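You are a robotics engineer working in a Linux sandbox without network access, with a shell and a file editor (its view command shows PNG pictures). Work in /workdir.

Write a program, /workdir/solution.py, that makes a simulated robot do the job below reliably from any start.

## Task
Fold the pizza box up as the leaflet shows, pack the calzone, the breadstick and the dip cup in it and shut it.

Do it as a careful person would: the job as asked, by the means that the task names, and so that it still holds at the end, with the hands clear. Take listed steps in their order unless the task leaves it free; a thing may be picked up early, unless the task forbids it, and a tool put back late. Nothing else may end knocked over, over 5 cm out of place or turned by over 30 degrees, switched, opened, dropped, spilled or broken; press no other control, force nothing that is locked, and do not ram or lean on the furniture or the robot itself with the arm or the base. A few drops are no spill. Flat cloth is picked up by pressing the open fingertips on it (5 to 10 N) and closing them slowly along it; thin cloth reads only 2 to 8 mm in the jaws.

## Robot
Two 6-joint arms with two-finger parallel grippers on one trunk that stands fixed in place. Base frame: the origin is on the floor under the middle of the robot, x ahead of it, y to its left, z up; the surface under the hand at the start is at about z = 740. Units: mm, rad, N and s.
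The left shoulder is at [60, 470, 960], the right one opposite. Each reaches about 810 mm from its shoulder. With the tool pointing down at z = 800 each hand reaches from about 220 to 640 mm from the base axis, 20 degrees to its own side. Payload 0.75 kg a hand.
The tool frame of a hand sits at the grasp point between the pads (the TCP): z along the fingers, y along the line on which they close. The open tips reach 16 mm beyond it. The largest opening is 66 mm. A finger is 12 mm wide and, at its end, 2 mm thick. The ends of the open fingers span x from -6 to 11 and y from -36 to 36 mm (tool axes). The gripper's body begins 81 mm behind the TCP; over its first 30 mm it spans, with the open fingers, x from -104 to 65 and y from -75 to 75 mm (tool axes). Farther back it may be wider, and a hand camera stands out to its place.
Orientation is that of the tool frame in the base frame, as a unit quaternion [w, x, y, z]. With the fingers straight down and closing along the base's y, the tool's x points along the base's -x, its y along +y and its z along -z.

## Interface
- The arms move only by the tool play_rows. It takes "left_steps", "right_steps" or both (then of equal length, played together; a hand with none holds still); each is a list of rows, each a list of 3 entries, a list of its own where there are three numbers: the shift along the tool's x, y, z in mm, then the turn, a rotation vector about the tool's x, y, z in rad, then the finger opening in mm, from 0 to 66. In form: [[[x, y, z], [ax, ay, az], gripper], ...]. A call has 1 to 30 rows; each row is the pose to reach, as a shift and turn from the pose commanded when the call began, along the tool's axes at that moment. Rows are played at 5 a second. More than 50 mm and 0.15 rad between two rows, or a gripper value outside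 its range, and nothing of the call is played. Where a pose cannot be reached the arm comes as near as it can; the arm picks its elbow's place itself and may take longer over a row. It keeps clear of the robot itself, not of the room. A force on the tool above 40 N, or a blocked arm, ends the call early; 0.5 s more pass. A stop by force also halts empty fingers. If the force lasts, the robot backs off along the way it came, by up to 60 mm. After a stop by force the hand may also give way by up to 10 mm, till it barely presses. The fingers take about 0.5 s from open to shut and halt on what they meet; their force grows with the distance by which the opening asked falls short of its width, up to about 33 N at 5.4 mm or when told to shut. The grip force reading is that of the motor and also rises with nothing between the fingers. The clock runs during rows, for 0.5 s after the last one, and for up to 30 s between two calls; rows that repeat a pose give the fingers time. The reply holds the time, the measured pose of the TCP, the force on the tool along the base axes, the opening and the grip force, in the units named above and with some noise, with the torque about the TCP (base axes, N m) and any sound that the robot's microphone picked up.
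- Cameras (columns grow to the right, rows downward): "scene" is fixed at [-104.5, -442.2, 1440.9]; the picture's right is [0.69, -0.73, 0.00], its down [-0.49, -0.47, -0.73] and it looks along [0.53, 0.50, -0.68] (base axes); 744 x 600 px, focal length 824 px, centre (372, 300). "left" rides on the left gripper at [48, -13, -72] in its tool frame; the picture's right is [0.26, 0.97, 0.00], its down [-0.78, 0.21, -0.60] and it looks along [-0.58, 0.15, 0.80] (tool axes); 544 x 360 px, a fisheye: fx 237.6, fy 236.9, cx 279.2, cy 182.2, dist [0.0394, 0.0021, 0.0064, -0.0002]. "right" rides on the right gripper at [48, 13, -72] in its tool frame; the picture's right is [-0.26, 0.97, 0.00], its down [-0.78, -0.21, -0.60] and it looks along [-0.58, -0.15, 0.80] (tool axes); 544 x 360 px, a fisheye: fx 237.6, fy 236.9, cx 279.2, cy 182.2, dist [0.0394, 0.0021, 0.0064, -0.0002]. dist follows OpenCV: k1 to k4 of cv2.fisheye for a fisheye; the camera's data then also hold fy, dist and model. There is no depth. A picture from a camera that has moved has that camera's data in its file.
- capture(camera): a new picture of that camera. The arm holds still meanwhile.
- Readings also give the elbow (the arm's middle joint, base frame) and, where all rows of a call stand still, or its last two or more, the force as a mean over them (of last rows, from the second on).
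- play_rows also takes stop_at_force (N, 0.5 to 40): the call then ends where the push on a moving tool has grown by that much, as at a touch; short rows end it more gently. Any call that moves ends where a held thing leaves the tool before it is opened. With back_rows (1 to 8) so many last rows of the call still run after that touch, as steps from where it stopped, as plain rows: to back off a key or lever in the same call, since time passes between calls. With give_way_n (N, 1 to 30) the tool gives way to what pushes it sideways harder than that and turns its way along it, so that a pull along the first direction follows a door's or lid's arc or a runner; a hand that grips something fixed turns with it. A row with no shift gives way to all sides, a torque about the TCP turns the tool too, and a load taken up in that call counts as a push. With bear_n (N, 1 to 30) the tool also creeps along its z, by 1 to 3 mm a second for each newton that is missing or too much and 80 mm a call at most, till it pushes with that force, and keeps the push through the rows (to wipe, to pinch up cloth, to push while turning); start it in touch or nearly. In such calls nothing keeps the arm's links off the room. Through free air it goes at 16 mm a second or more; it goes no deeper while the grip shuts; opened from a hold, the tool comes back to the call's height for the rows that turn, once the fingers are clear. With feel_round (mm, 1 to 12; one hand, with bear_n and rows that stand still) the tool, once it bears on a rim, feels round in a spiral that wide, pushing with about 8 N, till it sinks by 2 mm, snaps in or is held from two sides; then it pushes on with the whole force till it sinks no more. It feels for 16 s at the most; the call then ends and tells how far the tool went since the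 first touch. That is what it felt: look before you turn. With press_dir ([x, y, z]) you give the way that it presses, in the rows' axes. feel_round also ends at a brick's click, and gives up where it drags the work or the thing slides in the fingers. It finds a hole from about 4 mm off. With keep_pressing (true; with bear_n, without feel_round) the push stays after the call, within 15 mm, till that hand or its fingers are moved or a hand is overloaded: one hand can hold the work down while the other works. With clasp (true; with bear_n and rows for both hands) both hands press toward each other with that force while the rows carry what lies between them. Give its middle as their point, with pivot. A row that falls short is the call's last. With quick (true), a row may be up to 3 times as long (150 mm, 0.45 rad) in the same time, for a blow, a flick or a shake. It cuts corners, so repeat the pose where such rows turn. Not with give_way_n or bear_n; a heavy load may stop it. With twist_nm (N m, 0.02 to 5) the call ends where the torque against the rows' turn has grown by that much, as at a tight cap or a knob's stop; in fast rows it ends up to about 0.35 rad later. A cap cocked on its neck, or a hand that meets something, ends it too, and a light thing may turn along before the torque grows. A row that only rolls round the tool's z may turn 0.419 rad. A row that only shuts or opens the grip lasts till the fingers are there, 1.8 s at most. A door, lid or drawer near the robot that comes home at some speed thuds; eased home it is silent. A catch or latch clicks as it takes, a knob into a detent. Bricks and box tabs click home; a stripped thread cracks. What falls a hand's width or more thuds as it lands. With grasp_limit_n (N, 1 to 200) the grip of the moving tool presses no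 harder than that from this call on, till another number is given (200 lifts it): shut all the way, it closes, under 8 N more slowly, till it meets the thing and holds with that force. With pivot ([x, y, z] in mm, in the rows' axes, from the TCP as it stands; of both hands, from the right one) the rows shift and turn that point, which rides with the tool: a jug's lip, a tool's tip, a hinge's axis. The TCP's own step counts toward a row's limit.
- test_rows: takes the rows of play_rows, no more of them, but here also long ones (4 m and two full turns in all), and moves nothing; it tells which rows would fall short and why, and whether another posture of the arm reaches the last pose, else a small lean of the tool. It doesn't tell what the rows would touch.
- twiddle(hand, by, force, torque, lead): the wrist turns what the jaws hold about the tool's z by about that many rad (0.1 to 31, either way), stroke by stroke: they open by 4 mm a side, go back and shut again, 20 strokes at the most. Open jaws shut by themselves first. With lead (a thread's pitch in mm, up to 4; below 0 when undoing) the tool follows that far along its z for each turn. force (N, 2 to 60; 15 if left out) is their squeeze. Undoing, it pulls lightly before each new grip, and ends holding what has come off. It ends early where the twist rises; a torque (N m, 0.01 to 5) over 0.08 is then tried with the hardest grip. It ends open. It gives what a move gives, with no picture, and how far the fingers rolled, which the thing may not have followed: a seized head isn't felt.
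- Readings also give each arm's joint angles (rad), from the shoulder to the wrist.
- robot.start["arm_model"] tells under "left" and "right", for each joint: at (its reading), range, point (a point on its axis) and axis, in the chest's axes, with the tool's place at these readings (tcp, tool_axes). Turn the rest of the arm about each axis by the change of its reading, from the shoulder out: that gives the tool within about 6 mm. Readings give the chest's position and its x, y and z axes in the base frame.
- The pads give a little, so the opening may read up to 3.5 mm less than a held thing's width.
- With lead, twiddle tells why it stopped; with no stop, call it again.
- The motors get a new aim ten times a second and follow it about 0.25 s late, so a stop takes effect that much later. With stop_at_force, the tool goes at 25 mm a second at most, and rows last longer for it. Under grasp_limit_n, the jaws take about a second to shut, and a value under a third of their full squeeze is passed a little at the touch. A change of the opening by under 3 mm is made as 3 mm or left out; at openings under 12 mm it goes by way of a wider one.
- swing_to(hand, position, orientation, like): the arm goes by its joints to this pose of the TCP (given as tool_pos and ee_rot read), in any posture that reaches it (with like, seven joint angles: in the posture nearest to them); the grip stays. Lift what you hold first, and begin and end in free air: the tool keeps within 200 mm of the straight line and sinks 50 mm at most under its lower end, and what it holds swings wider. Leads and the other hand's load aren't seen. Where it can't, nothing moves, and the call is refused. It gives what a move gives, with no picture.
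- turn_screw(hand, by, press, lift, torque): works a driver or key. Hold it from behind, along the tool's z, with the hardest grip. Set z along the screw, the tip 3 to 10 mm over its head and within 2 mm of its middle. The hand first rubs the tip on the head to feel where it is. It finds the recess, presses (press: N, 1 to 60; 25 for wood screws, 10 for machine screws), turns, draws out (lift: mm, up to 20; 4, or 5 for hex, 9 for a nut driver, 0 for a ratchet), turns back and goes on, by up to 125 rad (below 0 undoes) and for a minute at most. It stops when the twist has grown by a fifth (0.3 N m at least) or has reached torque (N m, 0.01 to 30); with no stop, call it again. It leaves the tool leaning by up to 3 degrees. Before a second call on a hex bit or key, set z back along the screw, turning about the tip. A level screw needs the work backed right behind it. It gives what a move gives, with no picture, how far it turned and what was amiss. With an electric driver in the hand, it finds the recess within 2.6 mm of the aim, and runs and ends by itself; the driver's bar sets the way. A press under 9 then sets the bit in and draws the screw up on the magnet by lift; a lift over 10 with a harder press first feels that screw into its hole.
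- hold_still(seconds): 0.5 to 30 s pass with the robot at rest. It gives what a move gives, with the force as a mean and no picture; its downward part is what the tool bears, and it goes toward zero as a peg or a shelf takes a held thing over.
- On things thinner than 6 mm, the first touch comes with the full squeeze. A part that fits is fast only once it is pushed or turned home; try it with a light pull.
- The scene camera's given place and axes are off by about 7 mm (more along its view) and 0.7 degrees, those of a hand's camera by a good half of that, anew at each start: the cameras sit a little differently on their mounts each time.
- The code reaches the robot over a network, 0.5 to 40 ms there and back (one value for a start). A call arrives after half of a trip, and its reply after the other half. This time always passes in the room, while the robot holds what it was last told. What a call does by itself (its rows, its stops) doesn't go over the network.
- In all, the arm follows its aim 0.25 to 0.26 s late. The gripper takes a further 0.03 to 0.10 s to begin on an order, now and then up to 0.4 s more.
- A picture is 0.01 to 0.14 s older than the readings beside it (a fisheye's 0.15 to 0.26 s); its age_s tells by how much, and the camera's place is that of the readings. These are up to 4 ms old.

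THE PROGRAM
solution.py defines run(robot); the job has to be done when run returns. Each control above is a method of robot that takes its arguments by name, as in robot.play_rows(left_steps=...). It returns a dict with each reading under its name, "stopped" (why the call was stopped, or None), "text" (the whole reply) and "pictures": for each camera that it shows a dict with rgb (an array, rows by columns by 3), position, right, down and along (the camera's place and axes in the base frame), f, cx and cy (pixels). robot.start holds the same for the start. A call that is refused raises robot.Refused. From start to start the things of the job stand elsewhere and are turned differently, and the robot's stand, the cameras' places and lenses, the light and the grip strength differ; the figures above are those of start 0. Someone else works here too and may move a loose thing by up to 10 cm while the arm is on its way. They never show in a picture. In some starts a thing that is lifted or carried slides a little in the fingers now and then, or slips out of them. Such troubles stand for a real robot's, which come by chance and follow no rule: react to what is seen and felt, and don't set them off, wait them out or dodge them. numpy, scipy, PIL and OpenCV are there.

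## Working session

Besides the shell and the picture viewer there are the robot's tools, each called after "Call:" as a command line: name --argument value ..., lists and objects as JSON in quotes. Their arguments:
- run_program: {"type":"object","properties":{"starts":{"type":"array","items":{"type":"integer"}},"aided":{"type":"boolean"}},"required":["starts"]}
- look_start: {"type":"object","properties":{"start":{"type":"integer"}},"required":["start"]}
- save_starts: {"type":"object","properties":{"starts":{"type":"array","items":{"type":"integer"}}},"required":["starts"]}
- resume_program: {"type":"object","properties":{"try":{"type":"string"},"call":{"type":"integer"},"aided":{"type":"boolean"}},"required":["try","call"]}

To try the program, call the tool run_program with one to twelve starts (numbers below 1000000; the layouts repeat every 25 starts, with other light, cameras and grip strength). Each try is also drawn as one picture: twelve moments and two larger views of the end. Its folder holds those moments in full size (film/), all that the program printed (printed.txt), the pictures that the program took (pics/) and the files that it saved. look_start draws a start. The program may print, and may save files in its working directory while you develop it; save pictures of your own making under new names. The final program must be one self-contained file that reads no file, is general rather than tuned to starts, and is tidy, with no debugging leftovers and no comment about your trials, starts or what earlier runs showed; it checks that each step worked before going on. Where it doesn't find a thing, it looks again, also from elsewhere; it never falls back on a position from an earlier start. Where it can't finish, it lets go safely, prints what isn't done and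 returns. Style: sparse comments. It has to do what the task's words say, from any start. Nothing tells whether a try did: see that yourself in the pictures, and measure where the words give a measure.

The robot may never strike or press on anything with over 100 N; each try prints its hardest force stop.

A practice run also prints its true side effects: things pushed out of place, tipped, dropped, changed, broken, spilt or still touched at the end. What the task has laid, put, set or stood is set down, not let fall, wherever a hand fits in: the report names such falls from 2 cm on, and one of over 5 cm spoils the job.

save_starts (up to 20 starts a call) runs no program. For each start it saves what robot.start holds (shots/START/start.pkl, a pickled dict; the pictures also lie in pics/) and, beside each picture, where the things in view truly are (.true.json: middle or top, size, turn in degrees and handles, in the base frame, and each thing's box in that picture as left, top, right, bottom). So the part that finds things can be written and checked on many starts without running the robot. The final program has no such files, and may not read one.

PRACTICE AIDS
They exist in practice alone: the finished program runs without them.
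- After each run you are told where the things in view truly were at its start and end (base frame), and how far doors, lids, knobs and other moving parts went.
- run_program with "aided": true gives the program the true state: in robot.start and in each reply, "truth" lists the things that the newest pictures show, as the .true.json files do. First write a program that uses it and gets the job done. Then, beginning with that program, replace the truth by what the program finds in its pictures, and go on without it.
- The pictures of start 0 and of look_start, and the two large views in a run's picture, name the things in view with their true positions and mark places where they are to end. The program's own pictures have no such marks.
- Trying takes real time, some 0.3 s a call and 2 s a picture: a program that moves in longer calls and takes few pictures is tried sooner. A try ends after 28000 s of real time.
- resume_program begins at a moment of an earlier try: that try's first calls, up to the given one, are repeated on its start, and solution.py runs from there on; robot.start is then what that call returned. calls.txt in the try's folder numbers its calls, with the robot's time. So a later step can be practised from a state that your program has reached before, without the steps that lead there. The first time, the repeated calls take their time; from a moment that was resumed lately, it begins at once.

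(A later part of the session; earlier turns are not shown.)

```bash
cd /workdir && cat src/job.py
```

```text
TRAY = ["near side", "far side", *FRONT_EARS, *DOUBLE_WALL]


class Job(Hands):
    """The leaflet's steps, each repeated until a look shows that it worked."""

    def __init__(self, robot):
        super().__init__(robot)
        self.ideal = None

    def back_off(self):
        """Let go with both hands and draw the fingers out along their own length."""
        for arm in sorted((self.left, self.right), key=lambda arm: np.any(arm.step.push)):
            if arm.at[2, 3] > TABLE + 170 and not np.any(arm.step.push):
                continue
            step = Step(arm.at, min(66, arm.width + 14))
            self.play({arm: [Step(arm.at, arm.width)] + [step] * 2}, grasp_limit_n=200)
            way = [step.moved(-s * step.T[:3, 2] + Z * s / 8) for s in np.arange(15, 121, 15)]
            while way and self.merit(arm, [step] + way, list(PANELS), NOTHING) < -1:
                way.pop()
            if way:
                self.play({arm: arm.line(way)})

    def until(self, what, done, act, look, tries=5):
        ideal = self.ideal
        for _ in range(tries):
            if done():
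                break
            try:
                self.settle(30)
                act()
            except Stuck as trouble:
                self.back_off()
                if isinstance(trouble, NoWay):
                    self.make_way(trouble.ease)
            look()
        self.ideal = ideal
        if not done():
            raise Stuck(f"could not {what}")

    def places(self):
        """Where the box would stand on the table and clear of other things, the nearest to the ideal place first."""
        points = apply(inv(self.box.place), each(self.box.rim_frames(), RIM))
        points = points[points[:, 2] < 40, :2][::2]
        if self.box.angles["front"] + self.box.angles["top"] < 20:
            points = np.vstack([points, [(-30, -212), (0, -212)]])
        ideal = np.array([max(self.ideal[0], self.edge + 98), self.ideal[1]])
        spots = ideal + np.mgrid[-80:41:10, -60:121:5].reshape(2, -1).T
        spots = spots[spots[:, 0] >= max(self.edge + 98, 290)]
        room = cKDTree(self.things[:, :2]).query(spots[:, None] + points, distance_upper_bound=14)[0].min(1)
        spots = spots[room >= min(14, room.max())]
        return [pose([*spot, TABLE]) for spot in sorted(spots, key=lambda spot: np.linalg.norm(spot - ideal))]

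    def make_way(self, ease):
        """Slide the box to a place at which a piece of work is well within reach."""
        box, tried = self.box, []
        for place in self.places():
            if all(gap(place, other)[0] > 14 for _, other in tried):
                self.box = Box(place, box.angles)
                tried.append((ease(), place))
                if tried[-1][0] > 0.4:
                    break
        self.box = box
        merit, place = max(tried, key=lambda pair: pair[0])
        if merit >= 0:
            self.ideal = place[:2, 3]
            self.settle(5)

    def settle(self, tolerance=12):
        """Bring the box to its work place."""
        L, R = self.left, self.right
        for passes in range(7):
            goal = self.places()[0]
            shift, angle = gap(self.box.place, goal)
            if shift < tolerance + 2 * passes and deg(angle) < 0.3 * (tolerance + 2 * passes) or self.box.angles["lid"] > 45:
                return
            goals = [blend(self.box.place, goal, share) for share in (1, 0.5, 0.25)]
            drags = [(self.drag, place, (R, L)) for place in goals]
            drags.insert(1 if shift > tolerance else 3, (self.drag, pose(goal[:3, 3], self.box.place[:3, :3]), (L,)))
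            carries = [(self.carry, place, arm, name) for place in goals for arm in (L, R)
                       for name in ("near side", "far side") if self.box.angles[name] > 80]
            for move, *how in carries + drags:
                try:
                    move(*how)
                except NoWay:
                    continue
                except Stuck:
                    self.back_off()
                break
            self.inspect(L)

    def bend(self, name, least, act, also=(), tries=5):
        def look():
            self.inspect(self.left, {name: 40} | dict(also))

        self.until(f"fold the {name}", lambda: self.box.angles[name] >= least, act, look, tries)

    def side_walls(self):
        self.settle()
        for name in ("near side", "far side"):
            self.bend(name, 28, lambda: self.pinch(self.left, name, 0, 82), tries=15)
        for name in ("near side", "far side"):
            ears = {ear: 15 for ear in CREASES if PANELS[ear].parent == name}
            self.bend(name, 84, lambda: self.sweep(self.left, name, 165, 10, 13, FRONT_SPOTS), ears)

    def ears(self):
        for name in ("near back ear", "far back ear", "near front ear", "far front ear"):
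            self.bend(name, 72, lambda: self.turn_ear(self.left, name), {PANELS[name].parent: 6})

    def front_wall(self):
        self.bend("front", 25, lambda: self.raise_front(self.right), {"top": 15, "inner": 12, "near side": 6})

    def inner_wall(self):
        def clicked():
            return self.clicks >= 2

        def look():
            self.inspect(self.right, {} if clicked() else {"front": 35, "top": 20, "inner": 35})

        def press():
            if pressed and not clicked():
                self.roll(self.right)
            self.go(self.right, *self.press_front(self.right, 0, 25, (0, 8, 16, 24)))
            pressed.append(True)

        self.until("crease the wall's top", lambda: self.box.angles["top"] + self.box.angles["inner"] > 42,
                   lambda: self.crease_top(self.right), lambda: self.inspect(self.left, {"front": 15, "top": 25}))
        self.ideal = (385, 100 - max(0, self.edge - 287))
        pressed = []
        self.settle()
        self.until("roll the inner wall over", lambda: clicked() or self.box.angles["front"] > 78, lambda: self.roll(self.right), look, 6)
        self.fixed |= {name: 90 for name in TRAY}
        self.expect(self.fixed)
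        self.until("lock the inner wall", lambda: pressed and clicked(), press, look, 5)

    def wings_and_flap(self):
        self.settle()
        for name, middle in (("near wing", 245), ("far wing", 245), ("flap", 0)):
            self.bend(name, 54, lambda: self.pinch(self.left, name, middle, 115), tries=15)
        for name in ("near wing", "far wing"):
            self.bend(name, 86, lambda: self.sweep(self.left, name, 178, 225, 10, WING_SPOTS))

    def back_wall(self):
        self.bend("back", 6, lambda: self.lift_lid(self.left), {"back": 15, "lid": 12})
        self.bend("back", 27, lambda: self.raise_back(self.left), {"back": 25, "lid": 20, "flap": 8})

    def seek_food(self, food):
        """Look over the board and the box until all three things are seen."""
        found = {}
        self.let_go(self.right)
        self.park(self.left)
        board = self.things[np.abs(self.things[:, 1] + 180) < 200]
        board = board[board[:, 0] < self.behind + 200]
        places = [item.foot for item in food.values()] or [np.median(board, 0) if len(board) else np.array([450, -200, TABLE])]
        grid = np.mgrid[330:700:120, -320:20:110, TABLE:TABLE + 1].reshape(3, -1).T
        places += [self.box.place[:3, 3], *sorted(grid, key=lambda place: np.linalg.norm(place - places[0]))]
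        for place in places:
            if any(np.linalg.norm(place - item.foot) < 40 for item in found.values()):
                continue
            points = place + np.mgrid[-120:121:60, -50:51:50, 0:1].reshape(3, -1).T
            found = self.find_food(self.view(self.right, points, place + Z * 270)) | found
            if len(found) == len(FOOD):
                return found
        raise Stuck("cannot see the " + " and the ".join(name for name in FOOD if name not in found))

    def pack(self):
        food = {}

        def look():
            food.update(self.seek_food(food))

        def inside(name):
            item = food[name]
            along = turn(Z * rad(item.heading))[:, 0] * (item.size[0] - item.size[1]) / 2
            ends = apply(inv(self.box.place), [item.foot + along, item.foot - along])[:, :2]
            return name in self.packed and np.abs(ends).max() + item.size[1] / 2 < 80

        self.settle()
        look()
        for name in [*FOOD, *FOOD]:
            self.until(f"pack the {name}", lambda: inside(name), lambda: self.put_in(self.right, name, food), look, 8)

    def close(self):
        def lid():
            return self.box.angles["back"] + self.box.angles["lid"]

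        def look():
            self.park(self.right)
            if lid() > 170:
                with suppress(Stuck):
                    return self.inspect(self.left, {"back": 6, "lid": 25, "flap": 8}, 220)
            self.box = self.seen
            self.inspect(self.left, {"back": 25, "lid": 30, "flap": 15})

        self.inspect(self.left, {"back": 12, "lid": 12})
        self.until("shut the lid", lambda: lid() > 175, lambda: self.shut() if lid() < 150 else self.press_lid(), look)

    def begin(self):
        self.calibrate()
        self.ideal = (385, 215)
        self.behind = max(385, self.edge + 98) + 175
        with suppress(Stuck):
            for item in self.seek_food({}).values():
                for x, y, _, radius in item.balls():
                    self.tall |= np.linalg.norm(GROUND[..., :2] - [x, y], axis=2) < radius - 3
            self.list_things()

    def withdraw(self):
        """Let go and take both hands away, as far as that can be done."""
        for move in (self.back_off, lambda: self.park(self.right), lambda: self.park(self.left)):
            with suppress(Stuck, self.robot.Refused):
                move()

    def attempt(self, step):
        """Do a step, with a fresh look and another go if it gets stuck; returns what stopped it, if anything."""
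        trouble = None
        for _ in range(3):
            try:
                if trouble and self.ideal is not None:
                    self.inspect(self.left, {name: 10 for name, angle in self.box.angles.items() if angle > 5})
                return step(self)
            except (Stuck, self.robot.Refused, ValueError) as error:
                trouble = error
                self.withdraw()
        return trouble


STEPS = [(Job.begin, "finding the box"), (Job.side_walls, "the side walls"), (Job.ears, "the ears"),
         (Job.front_wall, "the front wall"), (Job.inner_wall, "the inner wall"), (Job.wings_and_flap, "the wings and the flap"),
         (Job.back_wall, "the back wall"), (Job.pack, "packing the food"), (Job.close, "shutting the lid")]
```

```bash
cd /workdir && sed -n 1,330p src/ops.py
```

```text
FRONT_SPOTS = [(0, (0, -70)), (0.1, (0, -115)), (0.2, (0, -170)), (0.3, (55, -175)), (0.3, (-55, -175))]
FLOOR_SPOTS = [(0, (0, -25)), (0.2, (0, -10))]
WALL_SPOTS = [(0, (0, -114)), (0.3, (0, -108))]
BACK_SPOTS = [(0, (0, 20)), (0.3, (0, 40)), (0.6, (0, 60))]
WING_SPOTS = [(0, (0, 35)), (0.2, (0, 5)), (0.4, (0, -25))]
DRAG_SPOTS = {"left": [(0, "lid", (0, 200)), (0.2, "lid", (0, 245)), (0.3, "base", (0, 45)), (0.4, "base", (40, 45))],
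              "right": [(0, "base", (0, -40)), (0.1, "front", (0, -115)), (0.2, "inner", (0, -175)),
                        (0.3, "inner", (-55, -175)), (0.4, "near front ear", (-112, -118))],
              "alone": [(0, "base", (0, 45)), (0.2, "base", (0, 20)), (0.4, "lid", (0, 170))]}
DOUBLE_WALL, FRONT_EARS = ["front", "top", "inner"], ["near front ear", "far front ear"]
FRONT_WAYS = [(lean / 60 - across / 100, (across, lean, side)) for across in (0, -15, -30) for lean in (0, 8, 16, 22, 28) for side in (1, -1)]


def crease_torque(name, angle):
    if not name.endswith("side"):
        return PANELS[name].length * 1.1
    splaying_ears = 250 * np.clip((angle - 130) / 12, 0, 1)
    return PANELS[name].length * (1.1 + 0.016 * max(angle, 0)) + splaying_ears


def springback(angle):
    """Where a crease comes to rest after it was bent so far."""
    return 0.55 * angle - 6


def leans(headings, tilts):
    return [(tilt, heading, leaning(heading, tilt, roll))
            for tilt in tilts for heading in headings for roll in ((0, 90, 180, 270) if tilt else (0,))]


class Pinch:
    """Poses in which one finger stands just inside a crease while the other bears on the panel's edge."""

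    def __init__(self, box, name, across, lean, side):
        panel = PANELS[name]
        self.span, self.depth, self.side = panel.span, 8, side
        self.wide = min(66, self.span + self.depth + 9)
        self.out = box.place[:3, :3] @ panel.out
        self.foot = apply(box.place, panel.point(across, -self.depth, 1.5 + 6 * abs(np.sin(rad(lean)))))
        self.upright = turn(self.out * rad(lean)) @ axes(-Z, -side * self.out)

    def step(self, tilt, width, press=0, z=0, order=None, share=0, shove=0):
        R = turn(cross(self.out, Z) * rad(tilt)) @ self.upright
        step = finger(self.foot + Z * z, R, width, self.side, -Z * press - self.out * shove, order)
        step.point = step.point - Y * self.side * width * share
        return step

    def heights(self, arm):
        """Of the inner and the outer fingertip."""
        return apply(arm.at, TIP + np.outer([1, -1], Y * self.side * arm.width / 2))[:, 2]


class Hands(Eyes):
    """The pieces of handwork. Each plans a way, looks from above its start, and then acts."""

    def plan(self, arm, ways, steps_of, what, touch=(), beside=None):
        def ease():
            way = self.choose(arm, ways, steps_of, touch, beside)
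            return -1 if way is None else self.merit(arm, steps_of(way), touch, beside)

        way = self.choose(arm, ways, steps_of, touch, beside)
        if way is None:
            raise NoWay(f"the {arm.name} arm finds no way to {what}", ease)
        return way

    def plan_held(self, arm, ways, steps_of, what, touch, spots, later=()):
        """Plan a piece of work, and have the other hand hold the box down clear of it."""
        other = self.other(arm)
        self.let_go(arm)
        holding = np.any(other.step.push) and all(self.clearance(other, other.aim, 6, box, beside=NOTHING) > 0 for box in later)
        way = self.choose(arm, ways, steps_of, touch) if holding else None
        if way is None:
            way = self.plan(arm, ways, steps_of, what, touch, NOTHING)
            self.hold(other, spots, self.swept(arm, steps_of(way)), later)
        return way

    def approach(self, arm, steps_of, way):
        """Go to a way's first step; returns its steps for the box as it is seen from there."""
        thought = self.box.place
        self.travel(arm, steps_of(way)[0])
        self.glance(arm)
        shift, angle = gap(thought, self.box.place)
        if shift > 15 or angle > 0.1:
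            raise Again("the box has moved")
        steps = steps_of(way)
        if gap(arm.step.T, steps[0].T)[0] > 30:
            self.travel(arm, steps[0])
        return steps

    def swept(self, arm, steps):
        balls = [arm.balls(arm.posture(step), step.width) for step in steps]
        return [np.concatenate(part) for part in zip(*balls)]

    def expect(self, angles):
        self.box = self.box.bent(angles)

    def let_go(self, arm):
        if np.any(arm.step.push):
            self.go(arm, arm.step.moved(), arm.step.moved(Z * 45 - 45 * arm.step.T[:3, 2]))

    def take_card(self, arm, force):
        self.grip(arm, 0, grasp_limit_n=force)
        if not 0.8 < arm.width < 6:
            raise Again("the fingers missed the card")

    def lean_axes(self, tilt, lean, side):
        """Jaws along the box, the wrist tilted toward its front and leaning toward its near side."""
        return self.box.place[:3, :3] @ turn(X * rad(tilt)) @ turn(-Y * rad(lean)) @ axes(-Z, side * Y)

    def press_ways(self, arm, spots):
        """Ways to press on the card, best with level jaws: one fingertip alone may pierce it."""
        toward = -90 * arm.chain.sign + self.box.yaw
        return [(cost + abs(heading - toward) / 150 + abs(tilt - 44) / 60 + 0.4 * (abs(R[2, 1]) > 0.1), (spot, R))
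                for cost, spot in spots for tilt, heading, R in leans(toward + np.arange(-45, 46, 15), (20, 32, 44, 50))]

    def hold(self, arm, spots, beside, later=(), touch=(), force=20):
        def steps(way):
            step = corner(apply(self.box.place, [*way[0], 2]), way[1], 6)
            return [step.moved(Z * 40 - 55 * way[1][:, 2]), step] + [Step(step.T, 6, box=box) for box in later]

        self.let_go(arm)
        way = self.plan(arm, self.press_ways(arm, spots), steps, "hold the box", touch, beside)
        above, step, *_ = self.approach(arm, steps, way)
        self.go(arm, above, step.moved(Z * (22 if touch else 10)))
        self.go(arm, step, step.moved(push=-Z * force), pace=5)

    def drag(self, goal, arms, press=11):
        """Slide the box toward a place with the fingertips; it takes both hands to turn it."""
        def steps(way):
            first, last = (corner(apply(place, [*way[0], 2]), way[1], 6) for place in (self.box.place, goal))
            first.box, last.box = self.box, Box(goal, self.box.angles)
            return [first.moved(Z * 70), first, last, last.moved(Z * 70)]

        ways, beside = {}, NOTHING
        for arm in (self.right, self.left):
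            self.let_go(arm)
        for arm in arms:
            spots = [(cost, spot) for cost, name, spot in DRAG_SPOTS[arm.name if len(arms) == 2 else "alone"]
                     if apply(self.box.frame(name), [*spot, 0])[2] < TABLE + 3 and apply(self.box.place, [*spot, 0])[0] > self.edge + 15]
            ways[arm] = self.plan(arm, self.press_ways(arm, spots), steps, "slide the box", beside=beside)
            beside = self.swept(arm, steps(ways[arm])[1:2])
        if len(arms) == 2:
            self.travel(arms[0], steps(ways[arms[0]])[0])
        else:
            self.park(self.other(arms[0]))
        self.approach(arms[-1], steps, ways[arms[-1]])
        start, down = self.box.place, {arm: steps(ways[arm])[1] for arm in arms}
        self.do({arm: arm.line([down[arm].moved(Z * 8)]) for arm in arms})
        self.do({arm: arm.line([down[arm], down[arm].moved(push=-Z * press)], 4) for arm in arms})
        n = int(max(gap(down[arm].T, steps(ways[arm])[2].T)[0] for arm in arms) / 8) + 2
        paths = {}
        for arm in arms:
            points = [apply(blend(start, goal, s), [*ways[arm][0], 0]) for s in np.linspace(0, 1, n)]
            push = press * (0.55 * unit(points[-1] - points[0] + 1e-6) - Z)
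            paths[arm] = [down[arm].moved(p - points[0], push=push) for p in points]
        self.do(paths)
        for _ in range(2):
            lag = {arm: (paths[arm][-1].T - arm.at)[:3, 3] * [1, 1, 0] for arm in arms}
            self.do({arm: [arm.step.moved(lag[arm], push=arm.step.push)] * 2 for arm in arms})
        self.box = Box(goal, self.box.angles)
        self.do({arm: arm.line([arm.step.moved(), arm.step.moved(Z * 70)]) for arm in arms})

    def level(self, arm, pinch):
        """Set both fingertips down and return the tilt at which both bear."""
        at, wide = pinch.step, pinch.wide
        self.go(arm, at(2, wide, z=70), at(2, wide, z=15), at(2, wide, z=5))
        self.go(arm, at(2, wide), at(2, wide, 12), pace=10)
        pinch.foot[2] = pinch.heights(arm)[0]
        low = -2.5
        if (pinch.foot + pinch.out * wide)[0] > self.edge + 12:
            self.go(arm, at(-7, wide, 12, z=3, share=1), angle=0.04)
            low = np.clip(deg((pinch.heights(arm)[1] - pinch.foot[2]) / wide) + 0.2, -3.7, -1.2)
        self.go(arm, at(low, wide, 14, share=0.4), angle=0.03)
        return low

    def pinch(self, arm, name, middle, top):
        """Bend a flat panel to the given angle with one hand, in stages: grip it, tilt the hand, let go."""
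        def steps(way):
            pinch = Pinch(self.box, name, *way)
            at, wide = pinch.step, pinch.wide
            return [at(0, wide, z=70), at(-7, wide, z=3), at(26, wide), at(52, wide - 17), at(48, 10)]

        self.let_go(arm)
        ways = [(abs(shift) / 150 + abs(lean) / 25, (middle + shift, lean, side))
                for shift in (0, 25, -25, 50 * (middle == 0)) for lean in (0, -7, 7, -14, 14) for side in (1, -1)]
        way = self.plan(arm, ways, steps, f"lift the {name}", [name], NOTHING)
        self.make_room(arm, steps(way))
        self.approach(arm, steps, way)
        pinch = Pinch(self.box, name, *way)
        try:
            low = self.level(arm, pinch)
            for _ in range(5):
                if self.bite(arm, pinch, name, low, top) >= top:
                    break
        finally:
            free = Step(arm.at, min(66, arm.width + 5))
            self.play({arm: [free]})
            self.go(arm, free.moved(Z * 9), pinch.step(0, pinch.wide, z=12), pinch.step(0, pinch.wide, z=75))

    def bite(self, arm, pinch, name, low, top):
        """One stage of the pinch; returns about how far the panel was bent."""
        def at(tilt, width, share=0):
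            press = np.interp(tilt, [25, 50], [18, 13]) if rest > 6 else 25 + 4 * pinch.out[0]
            return pinch.step(tilt, width, press, order=0, share=share, shove=5 + 4 * firm)

        rest = self.box.angles[name]
        firm = rest < 6 and pinch.out[0] > 0.5
        squeeze = 14 + 3 * firm
        raised, flat = rest > 22, low if rest < 20 else 0
        expected = pinch.depth + pinch.span * np.cos(rad(rest)) - 1
        self.do({arm: [at(flat, expected, 0.3)] * 6}, grasp_limit_n=7)
        edge = arm.width
        if edge < expected - 15 and not raised:
            raise Again("the finger slid over the edge")
        self.do({arm: [at(flat, edge, 0.15)] * 3}, grasp_limit_n=squeeze)
        by_faces = arm.width < max(edge - 7, 24)
        tilt = top - 67 if by_faces else 50 if rest > 6 else 24
        width, peak = arm.width, top if by_faces else rest + tilt + 5
        self.expect({name: springback(peak)})
        if rest < 6:
            for start in (0, 3):
                self.go(arm, at(start, width), angle=0.03, grasp_limit_n=squeeze)
        self.go(arm, at(6, width - 1), at(tilt, max(width - tilt / 8, 8)), angle=0.12, grasp_limit_n=squeeze)
        if not by_faces and arm.width < width - 14:
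            raise Again("the finger slid off the edge")
        self.go(arm, pinch.step(0 if by_faces else tilt / 2, arm.width, 8, order=0, shove=3), angle=0.12)
        if peak < top:
            self.do({arm: [pinch.step(tilt / 2, arm.width + 4, 10)]})
            self.go(arm, pinch.step(flat, pinch.wide, 12, share=0.2), angle=0.12, pace=12)
        return peak

    def make_room(self, arm, steps):
        other = self.other(arm)
        if self.apart(self.swept(arm, steps), other.balls(other.aim, other.step.width)) < 10:
            self.let_go(other)
            self.park(other)

    def sweep(self, arm, name, top, middle, overlap, spots):
        """Push a standing panel over to the given angle with the shut fingers."""
        first, panel = self.box.angles[name], PANELS[name]
        last = max(first, springback(top)) - 8

        def at(way, angle, load=0):
            across, R = way
            drop = overlap * (1 - np.sin(rad(min(angle, 90))))
            radius = panel.span - np.interp(angle, [100, 140], [overlap, 7])
            return against(self.box.bent({name: angle}), name, across, radius, R, 0, load * crease_torque(name, angle), drop)

        def steps(way):
            start, end = beside(at(way, first), name, 10), beside(at(way, last), name, 10)
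            return [start.moved(Z * 65), start, *[at(way, a) for a in np.linspace(first, top, 4)[1:]], end, end.moved(Z * 65)]

        stiff = name.endswith("side")
        ways = [(shift / 200 + tilt / 120, (middle + shift, R)) for shift in ((0, 30, 55) if stiff else (0,))
                for tilt, _, R in leans(self.box.yaw + np.arange(0, 360, 30), (0, 15, 28, 40))]
        way = self.plan_held(arm, ways, steps, f"fold the {name}", [name], spots)
        above, start, *_, end, away = self.approach(arm, steps, way)
        angles = np.linspace(first, 142 if stiff else top, int((top - first) / 20) + 2)
        path = [start, at(way, first)] + [at(way, a, min(1, 0.4 + (a - first) / 40)) for a in angles]
        self.go(arm, above, start, pace=15)
        self.expect({name: springback(top)} | {ear: -38 for ear in CREASES if PANELS[ear].parent == name})
        self.do({arm: arm.line(path, 10) + path[-1:] * 2})
        load, angle = 1, 0
        for _ in range(10 * stiff):
            reach = apply(inv(self.box.place) @ arm.at, arm.step.point) - panel.hinge
            before, angle = angle, deg(np.arctan2(reach[2], reach @ panel.out)) + 2
            if angle > top or angle > 157 and angle - before < 1.5:
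                break
            load += np.clip((30 - np.linalg.norm(arm.force)) / 40, -0.3, 0.3 if angle - before < 5 or not before else 0)
            self.do({arm: [at(way, angle + 3, load)] * 4})
        self.go(arm, *[at(way, a, load=0.3) for a in np.linspace(top, last, 5)[1:-1]], end, away, pace=20)

    def turn_ear(self, arm, name, top=168):
        """Take an ear by its upper edge and turn it in, well past square."""
        wall = PANELS[name].parent
        first, upright = self.box.angles[name], self.box.angles[wall]

        def at(way, angle, side=min(upright, 80), width=0, lead=0):
            sign, lean = way
            bent = self.box.bent({name: angle, wall: side})
            spot = apply(bent.frame(name), PANELS[name].point(125 * PANELS[wall].out[0], 36, CARD / 2))
            normal = bent.bent({name: angle + lead}).frame(name)[:3, 2]
            away = unit((spot - arm.chain.shoulder) * [1, 1, 0])
            step = finger(spot, axes(away * np.tan(rad(lean)) - Z, sign * normal), width)
            step.box = bent
            return step

        def steps(way):
            start, end = at(way, first, upright, 26), at(way, 86, 88, 16)
            return [start.moved(Z * 45), start, *[at(way, a) for a in np.linspace(first, top, 6)[1:]], end, end.moved(Z * 45)]

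        ways = [(lean / 20, (sign, lean)) for sign in (1, -1) for lean in (0, 4, 8, 12)]
        way = self.plan_held(arm, ways, steps, f"turn the {name} in", [name, wall], FRONT_SPOTS)
        above, start, *_, end, away = self.approach(arm, steps, way)
        self.go(arm, above, start, pace=15)
        self.take_card(arm, 22)
        path = [at(way, a, lead=np.interp(a - first, [0, 30], [0, 8])) for a in np.linspace(first, top, 12)]
        self.expect({name: 85})
        self.go(arm, *path, *[at(way, a, s) for a, s in ((140, 80), (112, 83), (86, 88))], angle=0.14)
        if arm.width > 0.8:
            self.fixed[name] = 85
        self.do({arm: [end] * 2 + arm.line([end, away])})

    def take_wall(self, arm, name, beside, later=()):
        """Grip a side wall from above."""
        def steps(way):
            across, lean, sign = way
            spot = apply(self.box.frame(name), PANELS[name].point(across, 26, CARD / 2))
            step = finger(spot, self.box.place[:3, :3] @ turn(-X * rad(lean)) @ axes(-Z, sign * X), 24)
            there = [Step(place @ inv(self.box.place) @ step.T, 24, box=Box(place, self.box.angles)) for place in later]
            return [step.moved(Z * 60), step, *there, *[step.moved(Z * 60) for step in there]]

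        ways = [(abs(across + 10) / 100 + abs(lean) / 100, (across, lean, sign))
                for across in (-10, 10, -35, 35) for lean in (0, 15, 30, 42, -15, -30) for sign in (1, -1)]
        self.let_go(arm)
        way = self.plan(arm, ways, steps, f"grip the {name}", [name], beside)
        if beside is NOTHING:
            self.make_room(arm, steps(way))
        self.go(arm, *self.approach(arm, steps, way)[:2], pace=15)
        self.take_card(arm, 25)

    def carry(self, goal, arm, name):
        """Slide the box to a place by one of its standing walls."""
        self.let_go(self.other(arm))
        self.take_wall(arm, name, NOTHING, [goal])
        start, held = self.box.place, arm.step
        self.go(arm, *[Step(blend(start, goal, s) @ inv(start) @ held.T, 0) for s in np.linspace(0, 1, 5)], pace=9, angle=0.05)
        self.box, free = Box(goal, self.box.angles), arm.step.moved(width=24)
        self.do({arm: [free] * 2 + arm.line([free, free.moved(Z * 60)])[1:]})
```

```bash
cd /workdir && sed -n 330,630p src/ops.py
```

```text
    def raise_front(self, arm):
        """While the other hand lifts the box a little, get under the front panels and push them upright."""
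        other = self.other(arm)

        def under(way, reach):
            across, lean, side, height = way
            return corner(apply(self.box.place, [across, reach - 198.7, height]), self.lean_axes(44, lean, side), 0)

        def at(way, angle, clear=0, load=0):
            across, lean, side, _ = way
            bent = self.box.bent({"front": angle, "top": 6 * load, "inner": 6 * load})
            step = against(bent, "inner", across, 30, self.lean_axes(45 - angle / 6, lean, side))
            return step.moved(-clear * bent.place[:3, 1], push=bent.frame("inner")[:3, 2] * load * 1.5)

        def steps(way):
            start, end = under(way, -14), at(way, 45, 15)
            return [start.moved(Z * 45), start, at(way, 45), at(way, 89, load=1), end, end.moved(Z * 50)]

        self.let_go(arm)
        ways = [(cost + height / 50, (*way, height)) for cost, way in FRONT_WAYS for height in (6, 14, 22)]
        way = self.plan(arm, ways, steps, "raise the front wall", DOUBLE_WALL, NOTHING)
        self.take_wall(other, "near side", self.swept(arm, steps(way)))
        above, start, _, _, end, away = self.approach(arm, steps, way)
        self.go(arm, above, start, pace=15)
        held = other.step
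        self.go(other, held.moved(Z * (22 + 1.4 * way[3])), pace=10)
        self.go(arm, under(way, 12), pace=8)
        self.do({other: other.line([held, held.moved(push=-Z * 12)], 8), arm: arm.line([at(way, 18 + way[3] / 3)], 8)})
        self.expect({"front": 38, "top": 10})
        self.go(arm, *[at(way, a, load=2 if a < 40 else 1) for a in np.linspace(30, 89, 5)], pace=12)
        self.go(arm, at(way, 70, load=0.4), at(way, 55), end, away, pace=20)
        self.do({other: [held] + [held.moved(width=24)] * 2 + other.line([held.moved(Z * 60, 24)])[1:]})

    def crease_top(self, arm):
        """Bend the wall's top crease well past square; only then will the tabs sink into their slots."""
        other, forward = self.other(arm), -self.box.place[:3, 1]

        def at(way, angle, load=0):
            across, lean, side = way
            bent = self.box.bent({"front": 0, "top": angle, "inner": 8 * load})
            return against(bent, "inner", across, 24, self.lean_axes(47, lean, side), 0, 140 * load)

        def steps(way):
            start = at(way, 45).moved(45 * forward + Z * 8)
            return [start.moved(Z * 60), start, at(way, 45), at(way, 80, 1), at(way, 114, 1)]

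        self.let_go(arm)
        self.let_go(other)
        way = self.plan(arm, FRONT_WAYS, steps, "crease the wall's top", DOUBLE_WALL, NOTHING)
        self.make_room(arm, steps(way))
        above, start, under, *path = self.approach(arm, steps, way)
        self.go(arm, above, start, under, pace=15)
        self.hold(other, WALL_SPOTS, self.swept(arm, [under, *path]), [path[-1].box], ["front", "top"], 25)
        self.expect({"front": 14, "top": 54})
        self.go(arm, *[at(way, a, 1) for a in (60, 75, 90, 102, 114)], at(way, 90, 0.5), at(way, 60), under, pace=8)
        self.let_go(other)
        self.go(arm, start, above)

    def roll(self, arm):
        """Roll the inner wall over with one finger while the other backs the front wall, then squeeze it down."""
        front, top, inner = (self.box.angles[name] for name in DOUBLE_WALL)

        def at(way, angles, tilt, width, radius, force=0, clear=0):
            across, lean, side, _ = way
            bent = self.box.bent(dict(zip(DOUBLE_WALL, angles)))
            F = bent.frame("inner")
            spot = apply(F, PANELS["inner"].point(across, radius, -1 - clear))
            step = finger(spot, self.lean_axes(tilt, np.interp(tilt, [12, 40], [lean, 0]), side), width, side, F[:3, 2] * force)
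            step.box = bent
            return step

        def backed(way, angles, low, force, widest=66):
            tip = at(way, angles, 0, 0, 36)
            wall = apply(tip.box.frame("front"), PANELS["front"].point(way[0], low, -2))
            _, y, z = (apply(tip.T, tip.point) - wall) @ self.box.place[:3, :3]
            tilt = min(np.arctan2(z, y), rad(way[3]))
            return at(way, angles, deg(tilt), min(widest, z / np.sin(tilt) if z > y else np.hypot(y, z)), 36, force)

        def steps(way):
            astride = at(way, (89, 92, 88), 0, 12, 40).moved(self.box.place[:3, 1] * 7, 30)
            ending = [at(way, (88, 92, 66), -6, 24, 44), astride, astride.moved(Z * 70)]
            if front > 78:
                return ending[::-1] + ending[1:]
            start = at(way, (front, top, inner), way[3] - 10, 22, 36, clear=18)
            rising = [(wall, low, max(heading - wall - inner, top - 10)) for wall, low, heading in
                      ((35, 34, 105), (45, 34, 130), (60, 38, 136), (75, 40, 140), (86, 42, 150))]
            path = [backed(way, (wall, fold, inner), low, 1.5, min(66, 2 * wall - 32)) for wall, low, fold in rising]
            path += [backed(way, (86, *angles), low, force) for angles, low, force in (((76, 8), 40, 2), ((90, 18), 38, 5), ((90, 30), 35, 4))
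                     if sum(angles) > rising[-1][2] + inner or angles[1] == 30]
            return [start.moved(Z * 50), start, *path, at(way, (88, 92, 48), 4, 36, 40), *ending]

        other = self.other(arm)
        ways = [(cost + (55 - steepest) / 20, (*way, steepest)) for cost, way in FRONT_WAYS for steepest in (55, 50, 45)]
        way = self.plan_held(arm, ways, steps, "roll the inner wall over", DOUBLE_WALL + FRONT_EARS, BACK_SPOTS)
        *path, low, astride, away = self.approach(arm, steps, way)
        if front > 78:
            self.go(arm, *path, pace=10)
            low = at(way, (89, 90, 88), -4, 12, 44)
        else:
            self.expect({"front": 50, "top": 55})
            self.go(arm, *path[:-1], pace=10, grasp_limit_n=200)
            self.do({arm: [path[-1].moved(width=0, push=-Z * 5)] * 4}, grasp_limit_n=9)
            self.go(arm, low.moved(width=0, push=-Z * 4), pace=5)
            self.expect({name: 88 for name in DOUBLE_WALL})
        self.do({arm: [low.moved(width=0)] * 4, other: [other.step.moved(push=-Z * 13)]}, grasp_limit_n=200)
        tilts = ((6, 6), (12, 6), (0, 0), (-6, -10), (0, -10))
        self.go(arm, *[at(way, (89, 90, 88), tilt, 12, 42).moved(width=0, push=Z * pull) for tilt, pull in tilts], angle=0.06)
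        self.do({arm: [arm.step.moved(width=arm.width + 5)]})
        self.go(arm, astride, away)
        self.let_go(other)

    def press_front(self, arm, across, force, tilts, later=()):
        """Press on the front wall's top; returns the way back."""
        def steps(R):
            step = corner(apply(self.box.place, [across, -88, 54]), R, 30)
            return [step.moved(Z * 25 - 50 * R[:, 2]), step] + [Step(step.T, 30, box=box) for box in later]

        ways = [(abs(tilt - tilts[0]) / 60, leaning(self.box.yaw - 90, tilt, roll)) for tilt in tilts for roll in (0, 180)]
        way = self.plan(arm, ways, steps, "press the front wall", DOUBLE_WALL, NOTHING)
        self.make_room(arm, steps(way))
        above, step, *_ = self.approach(arm, steps, way)
        self.go(arm, above, step.moved(Z * 8))
        self.go(arm, step, step.moved(push=-Z * force), pace=5)
        return [step.moved(), step.moved(Z * 6 - 40 * way[:, 2]), above]

    def lift_lid(self, arm):
        """Lift the lid by a wing, close to the back wall so that the wall's crease is the one that gives."""
        def at(way, back, width=0):
            lean, sign = way
            bent = self.box.bent({"back": back, "near wing": 90})
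            spot = apply(bent.frame("near wing"), PANELS["near wing"].point(207, 24, CARD / 2))
            step = finger(spot, bent.place[:3, :3] @ turn(X * rad(back - lean)) @ axes(-Z, sign * X), width)
            step.box = bent
            return step

        def steps(way):
            start, end = at(way, self.box.angles["back"], 22), at(way, 22, 22)
            return [start.moved(Z * 55), start, at(way, 55), end, end.moved(-55 * end.T[:3, 2])]

        ways = [(abs(lean - 25) / 50, (lean, sign)) for lean in (15, 25, 35) for sign in (1, -1)]
        way = self.plan_held(arm, ways, steps, "lift the lid", ["near wing"], FLOOR_SPOTS)
        above, start, _, end, away = self.approach(arm, steps, way)
        self.go(arm, above, start, pace=15)
        self.take_card(arm, 25)
        self.expect({"back": 11})
        self.go(arm, *[at(way, a) for a in (10, 20, 30, 42, 55, 42, 30, 22)], pace=12)
        self.do({arm: [end] * 2 + arm.line([end, away])})

    def raise_back(self, arm):
        """From behind, push the back wall upright and the lid over far enough to break its crease."""
        first, bent = self.box.angles["back"], self.box.angles["lid"]

        def at(way, back, lid=bent, clear=0):
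            heading, side = way
            step = against(self.box.bent({"back": back, "lid": lid}), "lid", 0, 152, leaning(self.box.yaw + heading, 46, 90 * side))
            return step.moved(clear * self.box.place[:3, 1])

        def steps(way):
            start, end = at(way, first, clear=35), at(way, 37, 11, 35)
            return [start.moved(Z * 70), start, at(way, first), at(way, 55), at(way, 90), at(way, 90, 32), end, end.moved(Z * 70)]

        ways = [((heading - 90) / 60, (heading, side)) for heading in (90, 105, 120) for side in (1, -1)]
        way = self.plan_held(arm, ways, steps, "raise the back wall", ["flap", "lid"], FLOOR_SPOTS, [self.box.bent({"back": 90, "lid": 32})])
        above, start, *_, end, away = self.approach(arm, steps, way)
        self.go(arm, above, start, pace=15)
        path = [at(way, a) for a in np.linspace(first, 90, 7)] + [at(way, 90, a) for a in (12, 24, 36)]
        self.expect({"back": 36, "lid": 10})
        self.go(arm, *path, *[at(way, b, l) for b, l in ((78, 28), (66, 22), (54, 16), (42, 11))], pace=15)
        self.go(arm, end, away)

    def put_in(self, arm, name, food):
        """Carry a thing to its place in the box and set it down."""
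        (_, width), slot = FOOD[name]
        wide = min(66, width + 18)
        self.packed.pop(name, None)
        self.aisle = max(-80, min(food[name].foot[1] + 55, 0))
        self.loose = np.vstack([np.empty((0, 4))] + [item.balls() for other, item in food.items() if other != name])

        def grasp(heading, tilt, cant, roll):
            R = leaning(heading, tilt)
            return turn(cross(R[:, 1], Z) * rad(cant)) @ R @ turn(Z * rad(roll))

        def steps(way):
            heading, spin, tilt, cant, rock, roll = way
            R = grasp(food[name].heading + heading, tilt, cant, roll)
            rise = 2.5 + 6 * np.sin(rad(tilt)) + wide / 2 * np.sin(rad(abs(cant)))
            take = finger(food[name].foot + Z * rise, R, wide)
            rise += (width / 2 + 4) * np.sin(rad(abs(rock)))
            put = finger(apply(self.box.place, [*slot, CARD + rise]), grasp(self.box.yaw + spin, tilt, cant + rock, roll), width + 8)
            high = [step.moved(Z * (TABLE + 62 - foot)) for step, foot in ((take, food[name].foot[2]), (put, TABLE + CARD))]
            return [take.moved(Z * 25 - 45 * R[:, 2]), take, *high, put, put.moved(Z * 45 - 30 * put.T[:3, 2])]

        round_one = name == "dip cup"
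        cants = (0,) if round_one else (0, 4, -4, 8, -8)
        ways = [(tilt / 80 + abs(cant) / 7 + abs(rock) / 30 + abs(spin + 90) / 200, (heading, spin, tilt, cant, rock, roll))
                for heading in range(0, 360, 20 if round_one else 180) for spin in ((-90, -105, -120) if round_one else (-90,))
                for tilt in range(0, 46, 6) for cant in cants for rock in cants for roll in (0, 180)]
        way = self.plan(arm, ways, steps, f"pack the {name}", beside=NOTHING)
        self.make_room(arm, steps(way))
        self.travel(arm, steps(way)[0])
        seen = self.find_food(self.snap(arm), food[name].foot[2], 0.4 if round_one else 0.18).get(name)
        if seen is None or np.linalg.norm((seen.foot - food[name].foot)[:2]) > 12:
            raise Again(f"the {name} has moved")
        across = steps(way)[1].T[:3, 1] * [1, 1, 0]
        food[name] = food[name]._replace(foot=food[name].foot + across * (across @ (seen.foot - food[name].foot)))
        above, take, lifted, over, put, away = steps(way)
        self.go(arm, above, take.moved(Z * 15), pace=20)
        self.go(arm, take.moved(-Z * 7), pace=6)
        take = take.moved(Z * (arm.at[2, 3] + 1 - take.T[2, 3]))
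        self.go(arm, take)
        self.go(arm, take.moved(Z * np.clip(take.T[2, 3] - arm.at[2, 3], -2, 2)))
        self.handled.add(name)
        self.grip(arm, 0, 4, grasp_limit_n=4)
        if not width - 12 < arm.width < width + 6:
            raise Again(f"the {name} is not in the fingers")
        for goals, pace in (([lifted, over], 18), ([put.moved(Z * 12)], 18), ([put], 4)):
            if not self.play({arm: arm.line([goal.moved(width=0) for goal in goals], pace)}) and arm.width > width - 14:
                self.go(arm, goals[-1].moved(width=0), pace=pace)
            if arm.width < width - 14:
                raise Again(f"the {name} slipped out")
        food[name] = food[name]._replace(foot=apply(self.box.place, [*slot, CARD]), heading=self.box.yaw + 90)
        self.packed[name] = Item(np.array([*slot, CARD]), 90, food[name].size, 0).balls()
        self.grip(arm, put.width)
        self.go(arm, put.moved(Z * 25), away, pace=15, grasp_limit_n=200)

    def shut(self):
        """The left hand brings the lid over and backs the box; the right tucks the flap in and presses the lid home."""
        L, R = self.left, self.right
        back, lid, flap = (self.box.angles[name] for name in ("back", "lid", "flap"))

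        def behind(side, back, lid, radius, clear=0, force=0):
            bent = self.box.bent({"back": back, "lid": lid})
            F = bent.frame("lid")
            step = finger(apply(F, PANELS["lid"].point(0, radius, -clear)), self.lean_axes(-42, 0, side), 64, -side, F[:3, 2] * force)
            step.box = bent
            return step

        def backing(side, lid, force=3, shove=0):
            step = behind(side, 90, lid, 47 / np.sin(rad(lid)) + 1.5 / np.tan(rad(lid)), 0, force)
            step.push = step.push - shove * self.box.place[:3, 1]
            return step

        def over(side):
            keys = [(back, lid, 200, 50, 0), (back, lid, 160, 30, 0), (back + 8, lid, 155, 6, 0), (70, lid + 4, 125, 2, 1), (89, lid + 10, 75, 2, 2),
                    (90, 35, 58, 1, 3), (90, 50, 54, 1, 3)]
            return [behind(side, np.clip(b, back, 90), np.clip(l, lid, 60), *rest) for b, l, *rest in keys] + [backing(side, 62)]

        def tucking(side, lid, flap, clear=0, force=0):
            bent = self.box.bent({"back": 90, "lid": lid, "flap": flap})
            F = bent.frame("flap")
            step = finger(apply(F, PANELS["flap"].point(0, 22, -clear - 1)), self.lean_axes(45, 0, side), 0, push=F[:3, 2] * force)
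            step.box = bent
            return step

        def tuck(side):
            return [tucking(side, 61, flap, 45), tucking(side, 61, flap, 4), tucking(side, 63, 85, 0, 2), tucking(side, 63, 114, 0, 3),
                    tucking(side, 69, 114, 0, 3), tucking(side, 75, 114, 0, 3), tucking(side, 80, 112, 0, 3)]

        sides, touch = [(0, 1), (0, -1)], ["lid", "flap", "back", "top", "inner", "front"]
        left = self.plan(L, sides, over, "bring the lid over", touch, NOTHING)
        right = self.plan(R, sides, tuck, "tuck the flap in", touch, self.swept(L, over(left)[-1:]))
        away = self.press_front(R, 0, 12, (40, 30, 48, 20), [over(left)[-1].box])
        start, *path = over(left)
        self.travel(L, start)
        height = R.at[2, 3]
        self.go(L, *path, pace=12)
        if R.at[2, 3] < height - 7:
            raise Again("the box slid from under the hand")
        self.box = path[-1].box
        self.go(R, *away, away[-1].moved(-30 * self.box.place[:3, 1]))
        start, *path = tuck(right)
        self.travel(R, start)
        for step in path:
            self.do({R: R.line([step], 8), L: L.line([backing(left, step.box.angles["lid"] + 1, 4, 2)], 2)})
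        self.go(L, backing(left, 83, 7, 2), pace=5)
        self.go(R, R.step.moved(-25 * self.box.place[:3, 1] + Z * 10))
        self.go(L, backing(left, 87, 7), pace=4)
        self.expect({"back": 89, "lid": 90, "flap": 90})
        self.go(R, R.step.moved(Z * 35))
        self.press_lid()

    def press_lid(self):
        """Press the lid's front down flush with the walls, and take both hands away."""
        def steps(side):
            top = corner(apply(self.box.place, [0, -62, 54]), self.lean_axes(40, 0, side), 0)
            return [top.moved(Z * (25 + 3 * max(0, 178 - self.box.angles["back"] - self.box.angles["lid"]))), top]

        L, R = self.left, self.right
        turned = [(gap(steps(side)[0].T, R.step.T)[1], side) for side in (1, -1)]
        if not np.any(L.step.push):
            self.park(L)
        above, top = steps(self.plan(R, turned, steps, "press the lid", list(PANELS)))
        self.travel(R, above)
        self.go(R, top, top.moved(push=-Z * 2), pace=5)
        self.expect({"back": 89, "lid": 91, "flap": 90})
        if np.any(L.step.push):
            self.go(L, L.step.moved(), *[L.step.moved(Z * z + 15 * self.box.place[:3, 1]) for z in (15, 70)])
        self.go(R, top, top.moved(Z * 30), top.moved(Z * 90 - 100 * self.box.place[:3, 1]), pace=8)
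```

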